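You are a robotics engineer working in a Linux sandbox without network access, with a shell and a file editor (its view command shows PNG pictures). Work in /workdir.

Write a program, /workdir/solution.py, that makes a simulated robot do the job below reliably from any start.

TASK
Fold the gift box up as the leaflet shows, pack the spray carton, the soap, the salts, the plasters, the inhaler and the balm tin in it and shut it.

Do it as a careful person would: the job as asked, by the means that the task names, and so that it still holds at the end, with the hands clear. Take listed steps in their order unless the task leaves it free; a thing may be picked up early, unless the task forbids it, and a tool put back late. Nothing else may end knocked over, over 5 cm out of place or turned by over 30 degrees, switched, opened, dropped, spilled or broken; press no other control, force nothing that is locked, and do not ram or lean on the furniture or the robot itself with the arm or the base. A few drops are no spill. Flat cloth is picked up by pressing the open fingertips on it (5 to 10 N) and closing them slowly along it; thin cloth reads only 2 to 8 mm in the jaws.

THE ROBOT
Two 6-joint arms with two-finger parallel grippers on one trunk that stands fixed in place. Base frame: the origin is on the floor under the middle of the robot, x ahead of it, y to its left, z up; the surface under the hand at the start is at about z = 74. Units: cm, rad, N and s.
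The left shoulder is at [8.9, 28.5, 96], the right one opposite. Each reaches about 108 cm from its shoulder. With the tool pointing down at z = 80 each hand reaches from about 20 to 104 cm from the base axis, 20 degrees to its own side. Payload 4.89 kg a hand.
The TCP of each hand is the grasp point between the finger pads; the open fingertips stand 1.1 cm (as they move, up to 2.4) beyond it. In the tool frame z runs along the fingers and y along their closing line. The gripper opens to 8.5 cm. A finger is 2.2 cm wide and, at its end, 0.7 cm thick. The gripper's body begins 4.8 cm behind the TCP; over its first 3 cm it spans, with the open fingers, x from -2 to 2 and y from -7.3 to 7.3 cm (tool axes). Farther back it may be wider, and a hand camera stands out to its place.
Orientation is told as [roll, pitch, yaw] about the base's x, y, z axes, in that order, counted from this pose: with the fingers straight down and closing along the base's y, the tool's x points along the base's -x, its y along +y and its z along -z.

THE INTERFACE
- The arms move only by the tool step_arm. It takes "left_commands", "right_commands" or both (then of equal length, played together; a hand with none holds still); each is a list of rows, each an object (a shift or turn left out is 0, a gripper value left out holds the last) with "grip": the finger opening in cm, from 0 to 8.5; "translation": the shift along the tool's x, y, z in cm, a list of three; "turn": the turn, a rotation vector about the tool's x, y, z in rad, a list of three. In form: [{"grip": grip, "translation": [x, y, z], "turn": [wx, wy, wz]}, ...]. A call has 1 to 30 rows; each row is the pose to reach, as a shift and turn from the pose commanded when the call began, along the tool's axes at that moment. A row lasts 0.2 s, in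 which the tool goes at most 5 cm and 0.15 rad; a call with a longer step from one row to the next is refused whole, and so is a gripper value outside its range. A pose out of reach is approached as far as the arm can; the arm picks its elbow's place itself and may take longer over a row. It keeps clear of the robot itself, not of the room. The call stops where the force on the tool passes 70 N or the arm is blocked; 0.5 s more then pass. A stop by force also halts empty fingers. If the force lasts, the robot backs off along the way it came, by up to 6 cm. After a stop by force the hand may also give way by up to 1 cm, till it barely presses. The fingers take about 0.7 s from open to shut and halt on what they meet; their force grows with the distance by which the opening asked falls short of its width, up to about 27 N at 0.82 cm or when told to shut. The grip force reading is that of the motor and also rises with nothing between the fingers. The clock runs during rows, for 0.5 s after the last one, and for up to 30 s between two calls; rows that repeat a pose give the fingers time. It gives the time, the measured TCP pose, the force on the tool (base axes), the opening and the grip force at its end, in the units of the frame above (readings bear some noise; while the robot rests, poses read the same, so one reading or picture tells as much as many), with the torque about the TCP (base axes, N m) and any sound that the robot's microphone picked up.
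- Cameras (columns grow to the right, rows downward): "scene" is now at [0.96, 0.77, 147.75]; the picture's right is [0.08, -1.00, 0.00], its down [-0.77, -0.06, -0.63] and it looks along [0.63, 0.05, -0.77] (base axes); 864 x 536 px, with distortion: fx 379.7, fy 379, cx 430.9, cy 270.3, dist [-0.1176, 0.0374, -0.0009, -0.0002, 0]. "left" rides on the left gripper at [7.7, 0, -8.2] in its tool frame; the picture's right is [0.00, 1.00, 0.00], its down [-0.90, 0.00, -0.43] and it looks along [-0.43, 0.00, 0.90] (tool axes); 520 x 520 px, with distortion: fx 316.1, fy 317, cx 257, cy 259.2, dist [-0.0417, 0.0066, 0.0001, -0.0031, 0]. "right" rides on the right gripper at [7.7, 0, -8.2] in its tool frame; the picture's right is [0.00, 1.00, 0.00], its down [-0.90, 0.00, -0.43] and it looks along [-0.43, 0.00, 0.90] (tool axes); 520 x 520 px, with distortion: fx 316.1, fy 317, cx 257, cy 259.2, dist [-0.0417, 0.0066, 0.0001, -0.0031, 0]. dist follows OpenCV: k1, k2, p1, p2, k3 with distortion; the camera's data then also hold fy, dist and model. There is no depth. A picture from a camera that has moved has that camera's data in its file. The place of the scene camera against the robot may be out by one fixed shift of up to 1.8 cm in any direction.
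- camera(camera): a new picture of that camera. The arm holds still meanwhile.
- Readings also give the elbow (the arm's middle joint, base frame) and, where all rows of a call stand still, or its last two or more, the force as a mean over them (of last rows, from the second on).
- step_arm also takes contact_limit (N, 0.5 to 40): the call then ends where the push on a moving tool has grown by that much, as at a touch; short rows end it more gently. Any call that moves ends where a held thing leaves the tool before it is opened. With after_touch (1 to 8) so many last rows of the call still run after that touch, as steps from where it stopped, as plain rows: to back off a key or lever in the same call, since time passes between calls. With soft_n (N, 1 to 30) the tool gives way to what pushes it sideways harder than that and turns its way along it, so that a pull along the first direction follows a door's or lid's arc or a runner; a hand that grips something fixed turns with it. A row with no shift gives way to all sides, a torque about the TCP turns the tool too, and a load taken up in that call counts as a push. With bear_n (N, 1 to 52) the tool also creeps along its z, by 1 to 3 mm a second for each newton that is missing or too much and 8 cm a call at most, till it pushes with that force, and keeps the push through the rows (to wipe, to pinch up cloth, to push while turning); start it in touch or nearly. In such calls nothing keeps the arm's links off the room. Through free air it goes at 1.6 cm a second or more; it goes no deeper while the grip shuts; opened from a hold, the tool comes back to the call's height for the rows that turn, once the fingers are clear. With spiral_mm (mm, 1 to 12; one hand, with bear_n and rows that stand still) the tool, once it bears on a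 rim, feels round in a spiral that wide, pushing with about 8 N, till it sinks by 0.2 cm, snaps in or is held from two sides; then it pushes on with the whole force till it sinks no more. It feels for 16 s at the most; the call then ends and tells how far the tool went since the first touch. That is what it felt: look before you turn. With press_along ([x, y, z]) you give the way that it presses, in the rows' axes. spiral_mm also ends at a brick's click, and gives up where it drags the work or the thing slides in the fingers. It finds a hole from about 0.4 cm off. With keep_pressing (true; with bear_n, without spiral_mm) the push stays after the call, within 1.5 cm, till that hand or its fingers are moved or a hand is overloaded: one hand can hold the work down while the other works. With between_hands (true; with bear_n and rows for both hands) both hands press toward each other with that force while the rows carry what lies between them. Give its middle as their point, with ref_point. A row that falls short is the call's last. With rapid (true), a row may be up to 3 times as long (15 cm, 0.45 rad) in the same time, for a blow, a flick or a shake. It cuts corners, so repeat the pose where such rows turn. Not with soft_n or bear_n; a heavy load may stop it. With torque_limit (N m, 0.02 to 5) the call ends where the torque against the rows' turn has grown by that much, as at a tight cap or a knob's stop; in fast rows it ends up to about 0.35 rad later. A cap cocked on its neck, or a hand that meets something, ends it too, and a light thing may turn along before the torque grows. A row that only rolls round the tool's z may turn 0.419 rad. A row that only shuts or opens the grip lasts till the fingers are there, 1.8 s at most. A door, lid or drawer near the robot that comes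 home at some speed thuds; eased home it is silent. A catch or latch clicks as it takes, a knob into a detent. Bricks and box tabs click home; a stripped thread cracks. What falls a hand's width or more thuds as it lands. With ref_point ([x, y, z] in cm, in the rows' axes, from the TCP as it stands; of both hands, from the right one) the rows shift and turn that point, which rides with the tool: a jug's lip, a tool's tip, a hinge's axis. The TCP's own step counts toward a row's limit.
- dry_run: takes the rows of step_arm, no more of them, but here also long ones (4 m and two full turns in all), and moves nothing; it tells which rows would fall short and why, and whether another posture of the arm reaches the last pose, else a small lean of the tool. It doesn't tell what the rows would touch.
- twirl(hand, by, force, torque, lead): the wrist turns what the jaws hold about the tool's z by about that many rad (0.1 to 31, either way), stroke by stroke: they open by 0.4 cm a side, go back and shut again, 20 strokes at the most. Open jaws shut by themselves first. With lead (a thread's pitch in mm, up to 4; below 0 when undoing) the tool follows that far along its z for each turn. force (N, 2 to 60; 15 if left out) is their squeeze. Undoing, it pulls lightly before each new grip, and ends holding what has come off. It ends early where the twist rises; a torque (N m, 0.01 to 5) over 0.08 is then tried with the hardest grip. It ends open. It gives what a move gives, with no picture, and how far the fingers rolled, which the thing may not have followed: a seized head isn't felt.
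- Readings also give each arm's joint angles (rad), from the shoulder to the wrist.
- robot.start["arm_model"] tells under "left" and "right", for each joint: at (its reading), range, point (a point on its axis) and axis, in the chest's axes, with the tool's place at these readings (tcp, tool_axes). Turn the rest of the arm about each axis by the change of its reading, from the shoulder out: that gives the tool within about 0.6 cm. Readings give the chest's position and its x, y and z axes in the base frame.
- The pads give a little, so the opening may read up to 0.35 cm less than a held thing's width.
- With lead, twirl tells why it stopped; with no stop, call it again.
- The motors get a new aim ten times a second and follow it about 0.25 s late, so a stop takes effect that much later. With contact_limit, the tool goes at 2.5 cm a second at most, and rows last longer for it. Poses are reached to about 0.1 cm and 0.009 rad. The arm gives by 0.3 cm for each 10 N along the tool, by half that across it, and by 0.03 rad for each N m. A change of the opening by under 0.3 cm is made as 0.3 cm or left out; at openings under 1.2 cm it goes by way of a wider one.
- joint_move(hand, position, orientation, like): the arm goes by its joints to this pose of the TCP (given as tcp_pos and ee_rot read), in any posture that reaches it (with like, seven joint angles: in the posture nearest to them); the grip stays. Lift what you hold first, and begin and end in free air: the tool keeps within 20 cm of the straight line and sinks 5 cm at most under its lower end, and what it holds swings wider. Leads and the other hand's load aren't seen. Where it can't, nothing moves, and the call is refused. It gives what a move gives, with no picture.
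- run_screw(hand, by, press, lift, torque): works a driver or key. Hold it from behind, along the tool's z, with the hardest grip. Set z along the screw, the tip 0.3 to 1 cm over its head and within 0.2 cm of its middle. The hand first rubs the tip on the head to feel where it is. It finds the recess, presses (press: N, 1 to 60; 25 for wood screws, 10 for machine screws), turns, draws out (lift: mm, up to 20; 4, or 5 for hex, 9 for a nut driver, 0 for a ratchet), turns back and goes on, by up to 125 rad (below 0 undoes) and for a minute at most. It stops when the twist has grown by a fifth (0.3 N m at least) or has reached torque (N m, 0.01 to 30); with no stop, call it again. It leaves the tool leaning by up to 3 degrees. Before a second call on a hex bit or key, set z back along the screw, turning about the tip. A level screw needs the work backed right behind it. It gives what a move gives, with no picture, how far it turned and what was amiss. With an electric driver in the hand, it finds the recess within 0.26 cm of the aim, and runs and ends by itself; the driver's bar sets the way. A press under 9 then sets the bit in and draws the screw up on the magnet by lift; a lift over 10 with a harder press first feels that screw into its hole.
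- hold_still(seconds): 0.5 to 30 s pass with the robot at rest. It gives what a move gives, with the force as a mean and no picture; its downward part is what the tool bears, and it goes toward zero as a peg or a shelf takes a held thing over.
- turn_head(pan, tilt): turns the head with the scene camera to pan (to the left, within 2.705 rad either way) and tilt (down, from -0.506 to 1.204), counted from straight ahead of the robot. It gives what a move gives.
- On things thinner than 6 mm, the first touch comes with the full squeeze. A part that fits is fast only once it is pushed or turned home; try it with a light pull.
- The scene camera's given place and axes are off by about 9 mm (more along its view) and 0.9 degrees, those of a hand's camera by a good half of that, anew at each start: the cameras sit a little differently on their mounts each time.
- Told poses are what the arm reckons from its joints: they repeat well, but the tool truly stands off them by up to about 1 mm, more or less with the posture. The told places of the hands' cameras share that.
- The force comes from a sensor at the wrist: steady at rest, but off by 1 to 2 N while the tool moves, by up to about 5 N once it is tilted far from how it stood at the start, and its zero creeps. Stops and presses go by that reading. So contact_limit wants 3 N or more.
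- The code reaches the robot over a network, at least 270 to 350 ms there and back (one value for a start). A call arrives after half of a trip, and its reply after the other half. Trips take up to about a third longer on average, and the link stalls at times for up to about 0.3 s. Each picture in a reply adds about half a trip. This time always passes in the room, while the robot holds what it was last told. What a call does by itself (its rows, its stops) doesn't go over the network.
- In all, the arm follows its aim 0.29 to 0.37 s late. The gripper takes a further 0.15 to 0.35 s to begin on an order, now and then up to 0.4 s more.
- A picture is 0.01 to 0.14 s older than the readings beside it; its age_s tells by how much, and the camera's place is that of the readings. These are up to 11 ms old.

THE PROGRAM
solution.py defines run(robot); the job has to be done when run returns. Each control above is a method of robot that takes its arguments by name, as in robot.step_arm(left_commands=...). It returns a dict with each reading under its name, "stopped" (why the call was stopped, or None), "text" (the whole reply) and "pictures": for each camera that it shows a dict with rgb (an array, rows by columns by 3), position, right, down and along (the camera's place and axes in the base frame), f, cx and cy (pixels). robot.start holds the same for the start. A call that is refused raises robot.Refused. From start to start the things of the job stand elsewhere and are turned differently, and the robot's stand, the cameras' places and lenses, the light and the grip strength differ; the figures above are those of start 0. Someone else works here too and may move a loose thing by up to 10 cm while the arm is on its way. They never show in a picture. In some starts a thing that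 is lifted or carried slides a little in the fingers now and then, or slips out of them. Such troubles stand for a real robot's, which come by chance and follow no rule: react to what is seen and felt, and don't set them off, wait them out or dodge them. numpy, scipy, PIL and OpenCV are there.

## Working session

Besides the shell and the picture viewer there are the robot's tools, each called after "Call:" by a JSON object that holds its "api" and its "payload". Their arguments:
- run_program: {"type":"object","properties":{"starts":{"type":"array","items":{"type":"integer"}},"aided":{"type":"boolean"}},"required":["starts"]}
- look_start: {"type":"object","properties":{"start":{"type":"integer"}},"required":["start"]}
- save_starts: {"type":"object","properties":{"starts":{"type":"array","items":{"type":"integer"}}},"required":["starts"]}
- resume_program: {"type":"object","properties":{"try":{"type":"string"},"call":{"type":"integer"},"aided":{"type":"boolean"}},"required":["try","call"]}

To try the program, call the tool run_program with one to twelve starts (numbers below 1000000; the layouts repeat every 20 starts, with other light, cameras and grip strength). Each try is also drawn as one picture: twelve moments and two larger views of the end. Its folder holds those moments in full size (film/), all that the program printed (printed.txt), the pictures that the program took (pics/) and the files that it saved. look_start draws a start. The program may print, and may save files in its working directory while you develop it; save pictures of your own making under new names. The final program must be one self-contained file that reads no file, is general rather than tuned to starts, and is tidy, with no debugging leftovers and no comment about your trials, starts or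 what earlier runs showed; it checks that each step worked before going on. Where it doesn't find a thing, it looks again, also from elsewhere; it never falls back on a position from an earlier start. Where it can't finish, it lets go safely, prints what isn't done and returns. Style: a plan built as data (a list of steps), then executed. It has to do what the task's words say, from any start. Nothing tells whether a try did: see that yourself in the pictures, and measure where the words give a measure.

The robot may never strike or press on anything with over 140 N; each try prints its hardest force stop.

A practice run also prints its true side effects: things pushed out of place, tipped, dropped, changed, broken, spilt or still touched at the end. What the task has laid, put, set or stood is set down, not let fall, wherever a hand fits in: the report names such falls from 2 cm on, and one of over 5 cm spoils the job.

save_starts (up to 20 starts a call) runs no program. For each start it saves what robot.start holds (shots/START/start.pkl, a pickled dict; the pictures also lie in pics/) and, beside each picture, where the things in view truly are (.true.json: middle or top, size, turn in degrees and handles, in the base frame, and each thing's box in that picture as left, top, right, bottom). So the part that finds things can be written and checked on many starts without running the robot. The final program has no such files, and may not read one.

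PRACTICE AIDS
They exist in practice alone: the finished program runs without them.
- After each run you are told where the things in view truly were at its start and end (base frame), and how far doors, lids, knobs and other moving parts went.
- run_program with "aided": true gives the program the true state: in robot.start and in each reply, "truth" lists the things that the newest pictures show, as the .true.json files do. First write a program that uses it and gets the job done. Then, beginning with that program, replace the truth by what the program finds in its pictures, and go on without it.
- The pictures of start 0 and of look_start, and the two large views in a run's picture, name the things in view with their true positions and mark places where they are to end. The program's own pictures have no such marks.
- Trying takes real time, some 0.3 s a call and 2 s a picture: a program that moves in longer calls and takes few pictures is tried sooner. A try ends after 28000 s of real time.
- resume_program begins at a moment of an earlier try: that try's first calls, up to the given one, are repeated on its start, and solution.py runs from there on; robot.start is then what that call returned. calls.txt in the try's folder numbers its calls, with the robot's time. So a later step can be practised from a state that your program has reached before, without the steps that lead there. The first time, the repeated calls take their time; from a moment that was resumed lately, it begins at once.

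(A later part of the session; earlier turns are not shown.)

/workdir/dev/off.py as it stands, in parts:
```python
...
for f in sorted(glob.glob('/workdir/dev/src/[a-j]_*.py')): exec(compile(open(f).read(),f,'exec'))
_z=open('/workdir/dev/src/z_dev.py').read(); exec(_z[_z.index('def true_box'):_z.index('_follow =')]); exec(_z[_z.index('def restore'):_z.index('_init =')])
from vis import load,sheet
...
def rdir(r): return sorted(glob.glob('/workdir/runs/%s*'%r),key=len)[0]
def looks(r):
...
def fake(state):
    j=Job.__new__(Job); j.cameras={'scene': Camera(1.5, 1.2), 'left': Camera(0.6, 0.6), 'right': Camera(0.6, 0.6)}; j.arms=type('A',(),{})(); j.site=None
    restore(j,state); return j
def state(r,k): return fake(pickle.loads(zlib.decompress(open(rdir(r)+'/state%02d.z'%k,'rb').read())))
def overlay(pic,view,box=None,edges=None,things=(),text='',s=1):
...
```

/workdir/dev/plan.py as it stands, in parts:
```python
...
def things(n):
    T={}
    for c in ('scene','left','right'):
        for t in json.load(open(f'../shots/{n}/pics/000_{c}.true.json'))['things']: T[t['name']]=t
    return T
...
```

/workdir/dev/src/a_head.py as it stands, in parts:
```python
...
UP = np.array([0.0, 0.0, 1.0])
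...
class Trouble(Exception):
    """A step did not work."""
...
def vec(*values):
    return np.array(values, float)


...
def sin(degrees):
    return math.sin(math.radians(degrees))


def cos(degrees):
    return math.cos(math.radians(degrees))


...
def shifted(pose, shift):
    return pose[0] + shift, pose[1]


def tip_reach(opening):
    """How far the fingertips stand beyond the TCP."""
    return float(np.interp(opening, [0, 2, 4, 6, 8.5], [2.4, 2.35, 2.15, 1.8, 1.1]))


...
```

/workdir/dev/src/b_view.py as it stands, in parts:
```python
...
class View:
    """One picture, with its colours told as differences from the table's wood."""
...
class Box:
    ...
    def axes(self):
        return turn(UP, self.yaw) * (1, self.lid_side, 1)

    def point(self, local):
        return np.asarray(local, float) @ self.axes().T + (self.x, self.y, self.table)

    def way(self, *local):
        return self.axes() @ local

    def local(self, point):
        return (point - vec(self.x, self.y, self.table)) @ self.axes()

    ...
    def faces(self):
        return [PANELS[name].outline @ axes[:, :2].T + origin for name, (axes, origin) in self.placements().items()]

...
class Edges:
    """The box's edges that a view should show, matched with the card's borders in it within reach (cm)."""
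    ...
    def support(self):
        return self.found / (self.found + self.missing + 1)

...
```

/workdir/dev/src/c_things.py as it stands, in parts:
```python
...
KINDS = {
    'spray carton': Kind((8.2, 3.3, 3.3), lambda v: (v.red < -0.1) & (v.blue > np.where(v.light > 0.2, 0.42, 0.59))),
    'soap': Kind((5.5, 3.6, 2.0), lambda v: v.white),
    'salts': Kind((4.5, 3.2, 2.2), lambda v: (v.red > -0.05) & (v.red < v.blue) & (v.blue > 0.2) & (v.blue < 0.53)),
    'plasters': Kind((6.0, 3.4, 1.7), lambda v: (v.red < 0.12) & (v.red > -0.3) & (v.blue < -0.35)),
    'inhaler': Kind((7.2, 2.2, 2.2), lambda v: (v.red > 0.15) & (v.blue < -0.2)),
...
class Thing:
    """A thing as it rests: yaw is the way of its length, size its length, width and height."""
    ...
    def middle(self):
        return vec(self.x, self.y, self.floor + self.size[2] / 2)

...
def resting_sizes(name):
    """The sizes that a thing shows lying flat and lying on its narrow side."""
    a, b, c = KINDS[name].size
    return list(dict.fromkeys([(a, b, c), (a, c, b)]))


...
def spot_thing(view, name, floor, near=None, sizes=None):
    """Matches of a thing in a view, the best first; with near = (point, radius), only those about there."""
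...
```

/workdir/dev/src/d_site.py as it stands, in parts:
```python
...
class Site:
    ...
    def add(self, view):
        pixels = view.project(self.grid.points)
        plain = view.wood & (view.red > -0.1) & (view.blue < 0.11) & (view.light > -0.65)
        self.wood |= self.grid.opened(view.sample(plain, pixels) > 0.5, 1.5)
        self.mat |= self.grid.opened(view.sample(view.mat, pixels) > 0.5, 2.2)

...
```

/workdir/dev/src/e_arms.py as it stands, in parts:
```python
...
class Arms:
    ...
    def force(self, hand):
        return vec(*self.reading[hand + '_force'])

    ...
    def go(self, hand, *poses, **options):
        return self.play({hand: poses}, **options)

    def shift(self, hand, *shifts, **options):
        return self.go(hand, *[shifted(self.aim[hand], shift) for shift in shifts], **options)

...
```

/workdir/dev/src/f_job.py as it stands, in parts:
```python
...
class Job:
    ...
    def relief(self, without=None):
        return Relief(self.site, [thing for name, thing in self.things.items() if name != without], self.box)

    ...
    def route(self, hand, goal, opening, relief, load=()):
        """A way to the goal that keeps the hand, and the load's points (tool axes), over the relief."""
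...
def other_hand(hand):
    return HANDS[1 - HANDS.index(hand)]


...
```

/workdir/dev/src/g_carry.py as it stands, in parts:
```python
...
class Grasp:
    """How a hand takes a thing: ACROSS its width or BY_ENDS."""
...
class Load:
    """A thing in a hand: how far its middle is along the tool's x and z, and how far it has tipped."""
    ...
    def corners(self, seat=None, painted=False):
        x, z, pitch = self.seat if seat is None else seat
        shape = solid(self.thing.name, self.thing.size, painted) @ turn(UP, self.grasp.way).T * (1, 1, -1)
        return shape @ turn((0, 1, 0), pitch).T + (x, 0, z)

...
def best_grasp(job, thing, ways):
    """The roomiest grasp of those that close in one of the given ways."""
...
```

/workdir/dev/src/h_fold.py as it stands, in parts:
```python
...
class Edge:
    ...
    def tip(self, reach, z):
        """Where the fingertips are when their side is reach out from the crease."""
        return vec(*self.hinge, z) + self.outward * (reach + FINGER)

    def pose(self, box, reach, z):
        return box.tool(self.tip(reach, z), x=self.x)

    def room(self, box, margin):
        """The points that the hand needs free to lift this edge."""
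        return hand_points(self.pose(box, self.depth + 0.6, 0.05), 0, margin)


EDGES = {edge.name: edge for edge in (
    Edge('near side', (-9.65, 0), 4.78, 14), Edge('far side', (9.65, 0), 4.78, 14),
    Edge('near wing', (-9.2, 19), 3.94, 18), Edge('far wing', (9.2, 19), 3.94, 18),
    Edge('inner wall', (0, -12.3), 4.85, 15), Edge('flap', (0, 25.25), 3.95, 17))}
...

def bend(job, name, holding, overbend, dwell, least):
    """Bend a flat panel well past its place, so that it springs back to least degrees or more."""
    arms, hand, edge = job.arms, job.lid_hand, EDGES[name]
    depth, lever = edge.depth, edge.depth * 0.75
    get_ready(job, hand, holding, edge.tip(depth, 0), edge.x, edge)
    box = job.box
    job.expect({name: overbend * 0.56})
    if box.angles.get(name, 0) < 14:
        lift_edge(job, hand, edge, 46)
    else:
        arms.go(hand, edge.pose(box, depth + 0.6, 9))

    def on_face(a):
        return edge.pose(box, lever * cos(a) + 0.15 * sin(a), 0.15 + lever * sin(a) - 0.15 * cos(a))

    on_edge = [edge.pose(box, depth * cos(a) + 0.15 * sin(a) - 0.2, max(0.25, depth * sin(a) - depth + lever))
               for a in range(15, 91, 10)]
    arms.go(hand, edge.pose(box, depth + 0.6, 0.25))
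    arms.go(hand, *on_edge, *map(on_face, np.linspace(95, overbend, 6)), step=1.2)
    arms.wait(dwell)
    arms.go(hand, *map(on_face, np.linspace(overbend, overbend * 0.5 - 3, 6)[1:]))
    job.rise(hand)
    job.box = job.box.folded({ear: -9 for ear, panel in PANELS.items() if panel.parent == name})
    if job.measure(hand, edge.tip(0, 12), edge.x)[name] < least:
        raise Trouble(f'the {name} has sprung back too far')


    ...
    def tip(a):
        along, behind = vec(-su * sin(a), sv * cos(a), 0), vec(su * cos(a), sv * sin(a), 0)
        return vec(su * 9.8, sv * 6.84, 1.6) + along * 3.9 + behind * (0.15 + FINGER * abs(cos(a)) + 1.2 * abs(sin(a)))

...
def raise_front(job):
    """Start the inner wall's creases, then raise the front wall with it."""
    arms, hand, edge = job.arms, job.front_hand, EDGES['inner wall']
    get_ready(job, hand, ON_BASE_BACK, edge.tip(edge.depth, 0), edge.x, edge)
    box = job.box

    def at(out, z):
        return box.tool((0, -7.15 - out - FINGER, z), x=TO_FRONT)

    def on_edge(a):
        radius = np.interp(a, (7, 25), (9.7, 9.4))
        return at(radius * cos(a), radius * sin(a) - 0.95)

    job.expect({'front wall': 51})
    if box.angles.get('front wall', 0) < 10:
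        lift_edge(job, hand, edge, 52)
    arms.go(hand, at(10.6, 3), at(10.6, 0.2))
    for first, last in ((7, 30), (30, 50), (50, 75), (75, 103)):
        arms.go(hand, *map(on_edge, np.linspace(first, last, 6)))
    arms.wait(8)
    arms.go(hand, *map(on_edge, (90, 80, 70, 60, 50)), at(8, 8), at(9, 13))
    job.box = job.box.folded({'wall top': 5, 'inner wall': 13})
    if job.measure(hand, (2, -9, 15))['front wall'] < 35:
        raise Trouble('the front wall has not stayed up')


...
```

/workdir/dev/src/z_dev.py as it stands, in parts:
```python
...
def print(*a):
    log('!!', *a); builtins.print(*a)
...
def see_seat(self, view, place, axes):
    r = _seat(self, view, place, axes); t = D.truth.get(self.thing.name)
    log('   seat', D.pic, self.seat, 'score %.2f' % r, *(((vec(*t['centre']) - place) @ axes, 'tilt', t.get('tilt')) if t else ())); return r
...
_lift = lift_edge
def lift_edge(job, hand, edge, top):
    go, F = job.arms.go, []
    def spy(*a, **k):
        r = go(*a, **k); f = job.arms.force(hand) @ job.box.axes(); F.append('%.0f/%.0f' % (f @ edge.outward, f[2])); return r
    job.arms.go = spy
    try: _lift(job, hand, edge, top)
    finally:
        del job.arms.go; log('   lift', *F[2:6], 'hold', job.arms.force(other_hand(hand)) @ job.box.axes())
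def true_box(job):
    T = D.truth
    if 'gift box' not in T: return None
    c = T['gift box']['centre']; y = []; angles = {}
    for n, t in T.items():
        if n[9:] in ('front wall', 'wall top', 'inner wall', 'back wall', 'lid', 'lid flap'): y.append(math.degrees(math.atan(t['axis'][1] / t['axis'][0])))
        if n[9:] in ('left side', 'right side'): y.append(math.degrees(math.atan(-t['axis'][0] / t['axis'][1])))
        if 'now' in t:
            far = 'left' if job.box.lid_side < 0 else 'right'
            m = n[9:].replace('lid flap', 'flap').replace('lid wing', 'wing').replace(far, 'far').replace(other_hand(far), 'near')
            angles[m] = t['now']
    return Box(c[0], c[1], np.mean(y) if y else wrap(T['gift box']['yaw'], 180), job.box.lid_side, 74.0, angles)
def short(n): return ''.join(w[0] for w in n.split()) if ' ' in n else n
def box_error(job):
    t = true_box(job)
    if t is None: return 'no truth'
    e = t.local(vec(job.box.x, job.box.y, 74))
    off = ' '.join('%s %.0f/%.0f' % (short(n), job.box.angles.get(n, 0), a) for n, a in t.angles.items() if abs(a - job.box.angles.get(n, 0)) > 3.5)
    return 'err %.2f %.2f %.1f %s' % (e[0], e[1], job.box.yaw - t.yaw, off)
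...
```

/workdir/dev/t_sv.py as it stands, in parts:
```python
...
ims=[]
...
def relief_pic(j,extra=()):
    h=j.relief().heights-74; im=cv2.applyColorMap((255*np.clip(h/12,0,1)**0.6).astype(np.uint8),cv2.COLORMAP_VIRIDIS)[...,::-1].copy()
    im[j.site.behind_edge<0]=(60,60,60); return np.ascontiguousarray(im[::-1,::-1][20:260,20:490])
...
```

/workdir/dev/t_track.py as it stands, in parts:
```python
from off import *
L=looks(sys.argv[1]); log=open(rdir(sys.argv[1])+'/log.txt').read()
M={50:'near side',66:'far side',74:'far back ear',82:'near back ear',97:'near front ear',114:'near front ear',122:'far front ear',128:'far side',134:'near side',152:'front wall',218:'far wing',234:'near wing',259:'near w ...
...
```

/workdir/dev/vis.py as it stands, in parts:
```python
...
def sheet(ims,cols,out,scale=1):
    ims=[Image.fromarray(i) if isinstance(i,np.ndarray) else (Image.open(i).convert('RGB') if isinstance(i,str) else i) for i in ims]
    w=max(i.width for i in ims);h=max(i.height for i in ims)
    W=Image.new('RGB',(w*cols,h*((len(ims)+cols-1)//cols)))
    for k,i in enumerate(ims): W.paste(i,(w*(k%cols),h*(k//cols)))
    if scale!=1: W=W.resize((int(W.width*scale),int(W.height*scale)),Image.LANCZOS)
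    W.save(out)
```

```bash
cd /workdir/dev; ./lg 1 170
```

```text
== 043_start3
14 fold the near wing in: call 201 t 498
   pic 203 ok 71 1 err -0.01 -0.08 -0.1 
start [-14.77  19.05   0.56] [ 0.24 -0.35 -0.2 ] [0.01 0.04 0.01] w 0.00 hold [-0.06 16.69  0.32] [-8.75 -2.6  42.  ]
z 0.20 [-14.78  19.02   0.23] [-0.2   0.04 -0.2 ] [-0.04 -0.01  0.01] w 0.00 hold [-0.06 16.69  0.32] [-8.41 -2.46 41.7 ]
z 0.05 [-14.8   19.01   0.01] [-0.06 -0.29 -0.3 ] [0.   0.01 0.  ] w 0.00 hold [-0.05 16.69  0.32] [-8.35 -2.67 42.1 ]
z -0.10 [-14.8   19.02   0.  ] [ 0.35 -1.9   4.  ] [-0.08 -0.01  0.01] w 0.00 hold [-0.05 16.69  0.32] [-8.22 -2.49 41.6 ]
z -0.25 [-14.79  19.02   0.  ] [-2.86 -1.08  7.1 ] [-0.11  0.05  0.02] w 0.00 hold [-0.05 16.69  0.32] [-8.12 -2.51 41.7 ]
r 0.30 [-14.64  19.03  -0.  ] [-5.25 -0.31  8.  ] [-0.02  0.05  0.  ] w 0.00 hold [-0.04 16.69  0.32] [-7.79 -2.37 41.5 ]
r 0.10 [-14.44  19.05  -0.  ] [-3.42 -1.89  4.5 ] [ 0.04  0.01 -0.01] w 0.00 hold [-0.04 16.69  0.32] [-7.97 -2.24 41.8 ]
r -0.10 [-14.32  19.03  -0.  ] [-5.42  0.43  7.9 ] [ 0.04  0.07 -0.01] w 0.00 hold [-0.04 16.69  0.32] [-7.47 -2.33 41.3 ]
r -0.30 [-14.16  19.05  -0.01] [-8.25  1.08  9.4 ] [0.02 0.07 0.01] w 0.00 hold [-0.04 16.7   0.32] [-7.35 -2.76 41.3 ]
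r -0.50 [-14.16  19.06  -0.01] [-13.76  -1.63  10.2 ] [-0.01  0.15 -0.02] w 0.00 hold [-0.03 16.7   0.32] [-6.95 -2.23 41.  ]
r -0.80 [-14.03  19.09   0.02] [-17.94  -0.11  11.3 ] [-0.03  0.27 -0.01] w 0.00 hold [ 0.08 16.7   0.32] [-3.45 -2.59 39.5 ]
err -0.11 -0.07 0.5 nw 97/0
a 3 [-13.72  19.08   0.01] [-24.54   2.68  11.  ] [0.01 0.39 0.03] w 0.00 hold [ 0.35 16.68  0.33] [ 4.23 -2.34 39.9 ]
err -0.40 -0.01 0.5 nw 97/0
a 6 [-13.72  19.08   0.01] [-24.03   0.55   7.5 ] [0.01 0.42 0.  ] w 0.00 hold [ 0.36 16.68  0.33] [ 4.  -2.5 40. ]
err -0.40 -0.01 0.5 nw 97/0
a 12 [-13.65  19.11   0.04] [-22.42   2.58  -0.2 ] [-0.02  0.42  0.03] w 0.00 hold [ 0.45 16.66  0.34] [ 5.71 -2.62 40.1 ]
err -0.40 -0.01 0.5 nw 97/1
a 19 [-13.6   19.13   0.46] [-21.06   2.73  -0.5 ] [0.03 0.51 0.01] w 0.00 hold [ 0.47 16.67  0.34] [ 5.61 -2.1  40.  ]
err -0.40 -0.01 0.5 nw 97/7
a 26 [-13.52  19.14   0.76] [-22.65   2.42  -0.1 ] [0.11 0.55 0.  ] w 0.00 hold [ 0.49 16.67  0.33] [ 7.04 -2.58 41.6 ]
err -0.40 -0.01 0.5 nw 97/11
a 32 [-13.39  19.12   1.11] [-25.93   3.36   2.4 ] [0.12 0.59 0.01] w 0.00 hold [ 0.52 16.66  0.33] [ 7.92 -2.75 41.2 ]
err -0.50 0.01 0.5 nw 97/17
a 39 [-13.22  19.13   1.56] [-27.48   3.76   6.  ] [0.09 0.59 0.  ] w 0.00 hold [ 0.52 16.66  0.33] [ 8.47 -2.55 40.9 ]
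err -0.50 0.01 0.5 nw 97/24
a 46 [-12.96  19.1    2.05] [-26.23   4.43  10.1 ] [0.09 0.45 0.  ] w 0.00 hold [ 0.53 16.66  0.32] [ 8.37 -2.53 41.  ]
err -0.50 0.01 0.5 nw 97/33
!! fold the near wing in: end
   off 236 right 1.9 cm 1.1 deg [0.3 0.1 0. ] [-0.01  0.35 -1.88] ["right joints allow a turn about the tool's z of: [2.618, -3.316]", 'stops so far: 1, the hardest at 70
!! Not done: fold the near wing in; fold the flap in; raise the back wall and the lid; pack the soap; pack the balm tin; pack the inhaler; pack the plasters; pack the sal
fold the near wing in: end
Not done: fold the near wing in; fold the flap in; raise the back wall and the lid; pack the soap; pack the balm tin; pack the inhaler; pack the plasters; pack the salts; pack the spray carton; shut t
```

```bash
cd /workdir/dev; python3 - <<'E'
p='src/h_fold.py'; s=open(p).read()
a=s.index('def lift_edge'); b=s.index('def bend(')
s=s[:a]+'''def lift_edge(job, hand, edge, top):
    """Start a crease: the finger pushes the edge toward it, hard enough to grip, and rises on an arc."""
    arms, box, depth = job.arms, job.box, edge.depth
    outward = box.way(*edge.outward)
    arms.go(hand, edge.pose(box, depth + 0.55, 9), edge.pose(box, depth + 0.55, 3.6))
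    if arms.go(hand, edge.pose(box, depth + 0.55, 0.55), step=0.5, touch=8):
        raise Trouble(f'something is in the way beside the {edge.name}')
    unloaded = arms.force(hand)
    reach, angle, rise = depth - edge.preload * 0.045, 0, 25 / depth
    arms.go(hand, *[edge.pose(box, r, -0.2) for r in (depth + 0.55, depth + 0.55, reach, reach)], step=0.15)
    while rise > 2 and angle < 70:
        arms.go(hand, *[edge.pose(box, reach * cos(a) + 0.15 * sin(a), reach * sin(a) - 0.05)
                        for a in np.linspace(angle, angle + rise, 5)[1:]])
        angle += rise
        push = (arms.force(hand) - unloaded) @ (outward * cos(angle) + UP * sin(angle))
        if push < 2:
            break
        reach -= np.clip((edge.preload - push) * 0.04, -0.3, 0.3)
        lifted = math.degrees(math.asin(np.clip(box.local(arms.tip(hand))[2] / depth, 0, 1)))
        rise = min(top - lifted, 13)
    arms.shift(hand, outward * 1.5, outward * (depth + 0.6 - reach * cos(angle)))
    if push < 2:
        raise Trouble(f'the finger has slipped off the {edge.name}')


'''+s[b:]
s=s.replace("lift_edge(job, hand, edge, 46)","lift_edge(job, hand, edge, 44)").replace("lift_edge(job, hand, edge, 52)","lift_edge(job, hand, edge, 48)")
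open(p,'w').write(s)
p='src/z_dev.py'; s=open(p).read()
s=s.replace("F.append('%.0f/%.0f' % (f @ edge.outward, f[2]))","F.append('%.0f/%.0f@%.1f' % (f @ edge.outward, f[2], job.arms.tip(hand)[2] - 74))").replace("*F[2:6], 'hold', job.arms.force(other_hand(hand)) @ job.box.axes())","*F[2:-1])")
open(p,'w').write(s)
E
grep -n -A14 "def relief_pic" t_sv.py; sed -n '283,294p' ../runs/042_start5/calls.txt; ./lk 042_start5 270:296 4 0.7
```

```text
15:def relief_pic(j,extra=()):
16-    h=j.relief().heights-74; im=cv2.applyColorMap((255*np.clip(h/12,0,1)**0.6).astype(np.uint8),cv2.COLORMAP_VIRIDIS)[...,::-1].copy()
17-    im[j.site.behind_edge<0]=(60,60,60); return np.ascontiguousarray(im[::-1,::-1][20:260,20:490])
18-if __name__=='__main__':
19-  for r in sys.argv[1:]:
20-    L=looks(r); j=Job.__new__(Job); j.cameras={'scene': Camera(1.5, 1.2), 'left': Camera(0.6, 0.6), 'right': Camera(0.6, 0.6)}
21-    j.arms=FA(L); j.things={}; j.packed=set(); j.holds={}; t=time.time(); D.truth={}
22-    try: survey(j)
23-    except (Trouble,IndexError) as e: print(r,repr(e)); continue
24-    print(r,box_error(j),*[c.mount for c in j.cameras.values()],'%.1fs'%(time.time()-t))
25-    print('   ',[(k[:4],round(t.score,2),round(float(np.hypot(t.x-D.truth[k]['centre'][0],t.y-D.truth[k]['centre'][1])),1)) for k,t in j.things.items()].__repr__().replace('np.float64',''))
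26-    print('   ',[(e.found,e.missing) for e in [Edges(j.box,View(l['pic'],j.cameras[l['camera']]),0.2) for l in L[1:9]]])
27-    ims.append(relief_pic(j))
28-  sheet(ims,3,'/tmp/a.png')
283 663.2 s step_arm
284 666.3 s step_arm
285 666.6 s camera
286 670.9 s step_arm
287 671.1 s camera
288 673.3 s step_arm
289 675.4 s step_arm
290 677.7 s step_arm
291 679.2 s step_arm
292 685.5 s step_arm
293 685.8 s camera
294 686.8 s camera
[270, 272, 278, 285, 287, 293, 294, 296]
```

View /tmp/a.png

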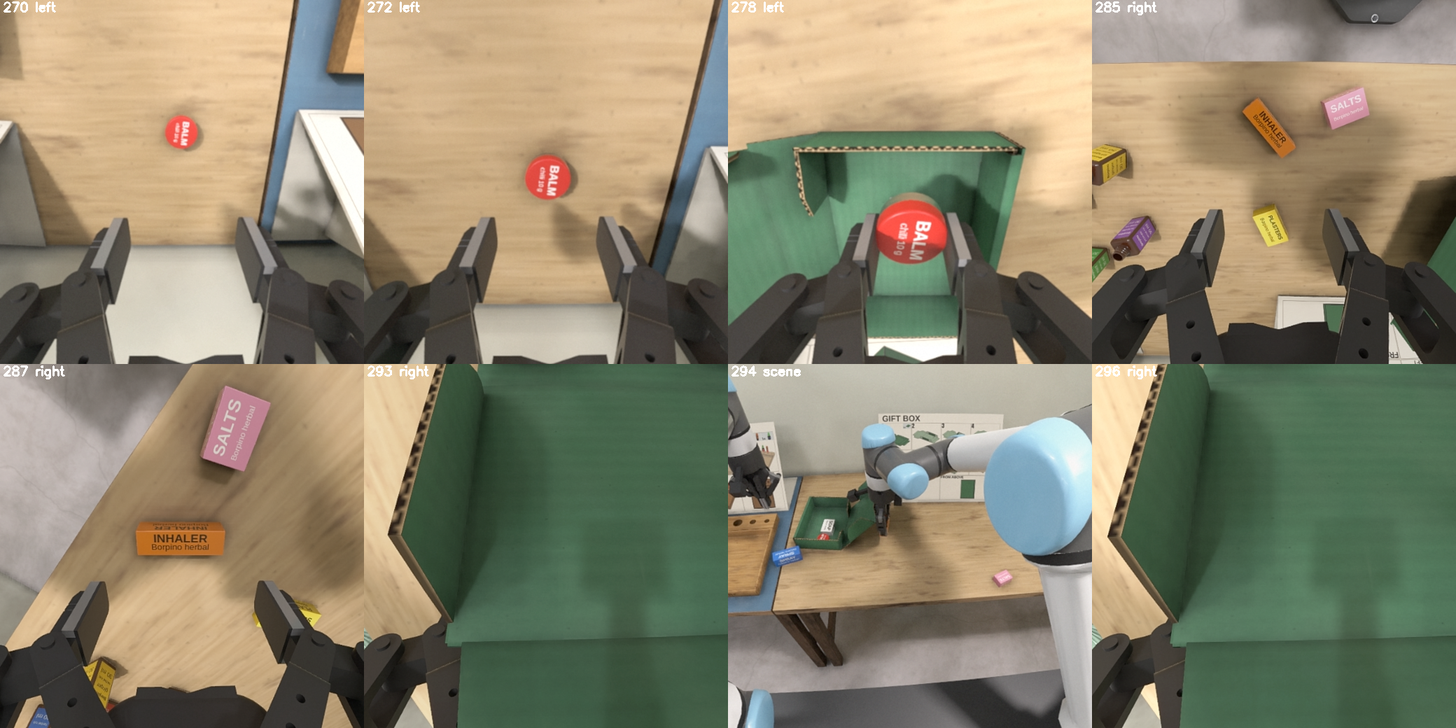

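```bash
cd /workdir/dev; python3 - <<'E'
from t_sv import *
L={l['call']:l for l in looks('042_start5')}; j=state('042_start5',19); j2=fake(L[287]['state']); j.things=j2.things
th=j.things['inhaler']; g=best_grasp(j,th,(90,)); ld=Load('right',th,g,vec(0,g.pose[0][2]-th.middle()[2],0)); j.arms.aim['right']=shifted(g.pose,UP*3)
und=np.vstack([ld.corners() + (dx, dy, 0) for dx in (-1.5, 0, 1.5) for dy in (-1.5, 0, 1.5)])
way=j.route('right',ld.pose(j.box.point((-2.3,-4.1,7)),j.box.yaw-90),7.2,j.relief(without='inhaler'),und)
print([ '%.0f/%.1f'%(j.box.local(p)[1],p[2]-74-ld.corners()[:,2].max()) for p,_ in way], 'flap top',j.box.local(j.box.faces()[6])[1], j.box.angles['back wall'], j.box.angles['flap'])
j=state('042_start1',1); im=relief_pic(j); print({k:(round(t.x),round(t.y),round(t.score,2)) for k,t in j.things.items()})
pts=np.vstack([e.room(j.box,0.2) for e in EDGES.values()]); P=lambda p:(int(j.site.grid.shape[1]-1-(p[1]+90)/0.35-20),int(j.site.grid.shape[0]-1-(p[0]-15)/0.35-20))
for p in pts[pts[:,2]<76]: cv2.circle(im,P(p),0,(255,0,0))
L=looks('042_start1'); ims=[cv2.resize(im,(1040,520))[:,:520].copy(),cv2.resize(im,(1040,520))[:,520:].copy(),L[-1]['pic']['rgb'][8:528,172:692].copy()]
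for l in L[1:9]:
    v=View(l['pic'],j.cameras[l['camera']]); r=spot_thing(v,'salts',74,sizes=resting_sizes('salts')); print(l['call'],[(round(t.x),round(t.y),round(t.score,2)) for t in r])
L=looks('042_start4'); j=state('042_start4',1)
for l in L[1:9]:
    v=View(l['pic'],j.cameras[l['camera']]); e=Edges(j.box,v,0.2); print(l['call'],e.found,e.missing,end='; ')
    if e.support()<0.85 and len(ims)<6: ims.append(overlay(l['pic'],v,None,e,text=str(l['call'])))
sheet(ims,3,'/tmp/a.png')
E
```

```text
['40/6.1', '37/8.9', '34/11.7', '31/14.4', '28/14.7', '25/15.0', '22/15.3', '19/15.4', '16/15.7', '13/13.8', '11/13.0', '8/11.3', '5/9.1', '2/6.8', '-1/6.7', '-4/7.0'] flap top [ 7.57 22.43 14.32] 34.44471193576077 50.433413767589585
{'spray carton': (58, 37, np.float64(0.99)), 'soap': (88, 27, np.float64(0.81)), 'salts': (48, -22, np.float64(0.99)), 'plasters': (83, -32, np.float64(1.0)), 'inhaler': (60, -36, np.float64(1.0)), 'balm tin': (92, 35, np.float64(1.0))}
3 []
4 []
6 []
7 []
9 []
10 [(48, -22, np.float64(0.76)), (46, -26, np.float64(0.05))]
12 []
13 []
3 160 1; 4 142 1; 6 104 0; 7 119 3; 9 138 19; 10 66 20; 12 128 3; 13 112 1; 
```

View /tmp/a.png

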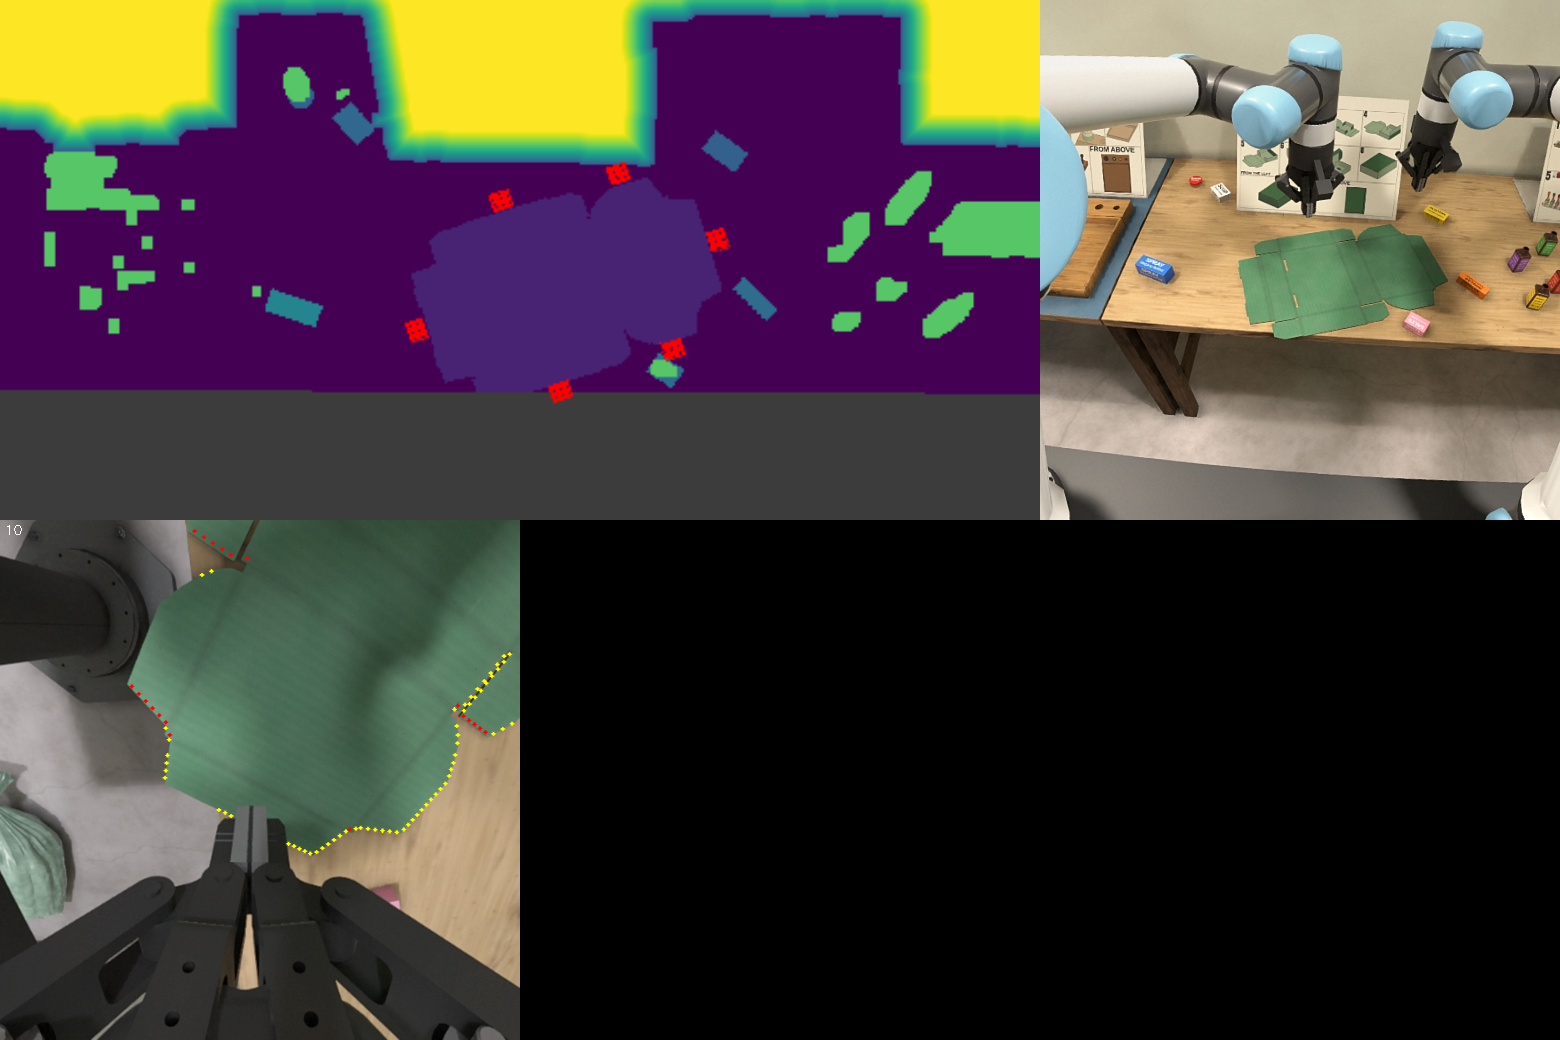

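```bash
cd /workdir/dev; cat > t_seat.py <<'E'
from off import *
import re
def cases(runs):
    for r in runs:
        log=open(rdir(r)+'/log.txt').read(); C=[int(c) for c in re.findall(r'seat (\d+)',log)]
        for l in looks(r):
            if l['call'] in C:
                h=l['camera']; p,A=l['pose'][h]; T=[t for n,t in l['truth'].items() if n in KINDS and np.linalg.norm(vec(*t['centre'])-p)<5.2]
                if not T: continue
                t=min(T,key=lambda t:np.linalg.norm(vec(*t['centre'])-p)); n=t['name']; j=fake(l['state']); v=View(l['pic'],j.cameras[h]); s=KINDS[n].size
                way=90 if l['w'][h]>s[1]+0.6 else 0; w=s[0] if way else s[1]
                z0=max(0.6,s[2]-(1.1 if s[2]<3 else 0.95))+tip_reach(w)-s[2]/2
                yield r,l,v,Load(h,Thing(n,0,0,0,74,s),Grasp(way,w,w+2,None,0),vec(0,z0,0)),p,A,(vec(*t['centre'])-p)@A,t
if __name__=='__main__':
    ims=[]; seen=set()
    for r,l,v,ld,p,A,tr,t in cases(sys.argv[1:]):
        z0=ld.seat[1]; sc=ld.see_seat(v,p,A); bad=sc<0.7 or abs(ld.seat[0]-tr[0])>0.3 or abs(ld.seat[2])>6 or abs(ld.seat[1]-tr[2])>0.4
        if bad: print(r,l['call'],t['name'][:5],'%.2f'%sc,ld.seat,'true',tr,t['tilt'],'nominal z %.2f'%z0)
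        if bad and (r,t['name']) not in seen and len(ims)<12:
            seen.add((r,t['name'])); im=overlay(l['pic'],v,things=[ld.corners(None,True)@A.T+p]); m=KINDS[t['name']].colour(v); im[m^cv2.erode(m.astype(np.uint8),np.ones((3,3))).astype(bool)]=(255,0,255)
            im=np.ascontiguousarray(im[180:460,120:400]); cv2.putText(im,r[-2:]+' %d'%l['call'],(4,14),0,0.5,(255,255,255),1); ims.append(im)
    if ims: sheet(ims,4,'/tmp/a.png',1.3)
E
python3 t_seat.py 041 042_start0 042_start2 042_start4 042_start5
```

```text
041 377 salts 0.66 [ 0.41  1.82 -4.23] true [0.14 0.04 2.26] 0 nominal z 2.23
041 392 spray 0.64 [ 0.01  3.36 -7.72] true [0.05 0.03 2.94] 0 nominal z 2.92
042_start0 275 soap 0.46 [0.   2.09 0.  ] true [0.19 0.04 2.59] 3 nominal z 2.09
042_start0 289 balm  0.63 [0.19 1.73 3.82] true [0.02 0.03 1.99] 1 nominal z 1.98
042_start0 333 salts 0.54 [ 0.37  1.22 -4.46] true [ 0.06 -0.02  2.21] 0 nominal z 2.23
042_start0 354 spray 0.61 [0.06 2.62 4.9 ] true [0.18 0.03 2.97] 0 nominal z 2.92
042_start2 278 soap 0.56 [0.02 1.61 8.89] true [-0.02  0.02  2.  ] 0 nominal z 2.09
042_start2 320 inhal 0.59 [0.12 1.7  0.09] true [ 0.13 -0.04  1.51] 0 nominal z 1.46
042_start2 334 plast 0.61 [ 0.26  2.46 14.8 ] true [0.2  0.03 2.27] 1 nominal z 1.96
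042_start2 354 plast 0.70 [ 0.3   2.22 15.44] true [0.21 0.07 1.9 ] 0 nominal z 1.96
042_start2 374 plast 0.71 [ 0.28  2.17 14.89] true [0.26 0.04 1.93] 0 nominal z 1.96
042_start2 376 plast 0.67 [0.16 1.85 1.62] true [0.25 0.02 1.92] 1 nominal z 1.96
042_start2 394 plast 0.62 [ 0.36  2.28 21.69] true [0.17 0.09 1.91] 1 nominal z 1.96
042_start4 344 plast 0.56 [-0.08  1.91  4.99] true [0.11 0.05 2.  ] 0 nominal z 1.96
042_start4 358 salts 0.63 [-0.02  1.85 -0.56] true [0.22 0.   2.29] 0 nominal z 2.23
042_start4 373 spray 0.45 [0.   2.92 0.  ] true [0.05 0.01 3.02] 0 nominal z 2.92
042_start5 264 soap 0.46 [0.   2.09 0.  ] true [0.14 0.11 2.07] 0 nominal z 2.09
042_start5 293 inhal 0.00 [0.   1.46 0.  ] true [0.14 0.01 1.55] 0 nominal z 1.46
042_start5 296 inhal 0.00 [0.   1.46 0.  ] true [0.17 0.03 1.51] 0 nominal z 1.46
042_start5 299 inhal 0.00 [0.   1.46 0.  ] true [0.18 0.03 1.52] 0 nominal z 1.46
042_start5 320 inhal 0.00 [0.   1.46 0.  ] true [ 0.05 -0.01  1.42] 1 nominal z 1.46
042_start5 323 inhal 0.00 [0.   1.46 0.  ] true [ 0.05 -0.04  1.42] 1 nominal z 1.46
042_start5 326 inhal 0.00 [0.   1.46 0.  ] true [ 0.08 -0.05  1.42] 1 nominal z 1.46
042_start5 347 inhal 0.00 [0.   1.46 0.  ] true [ 0.21 -0.04  1.51] 0 nominal z 1.46
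042_start5 350 inhal 0.00 [0.   1.46 0.  ] true [0.14 0.08 1.53] 0 nominal z 1.46
042_start5 353 inhal 0.00 [0.   1.46 0.  ] true [ 0.21 -0.03  1.52] 0 nominal z 1.46
042_start5 374 inhal 0.00 [0.   1.46 0.  ] true [0.19 0.04 1.45] 0 nominal z 1.46
042_start5 377 inhal 0.00 [0.   1.46 0.  ] true [ 0.18 -0.    1.54] 0 nominal z 1.46
042_start5 380 inhal 0.00 [0.   1.46 0.  ] true [ 0.19 -0.    1.54] 0 nominal z 1.46
```

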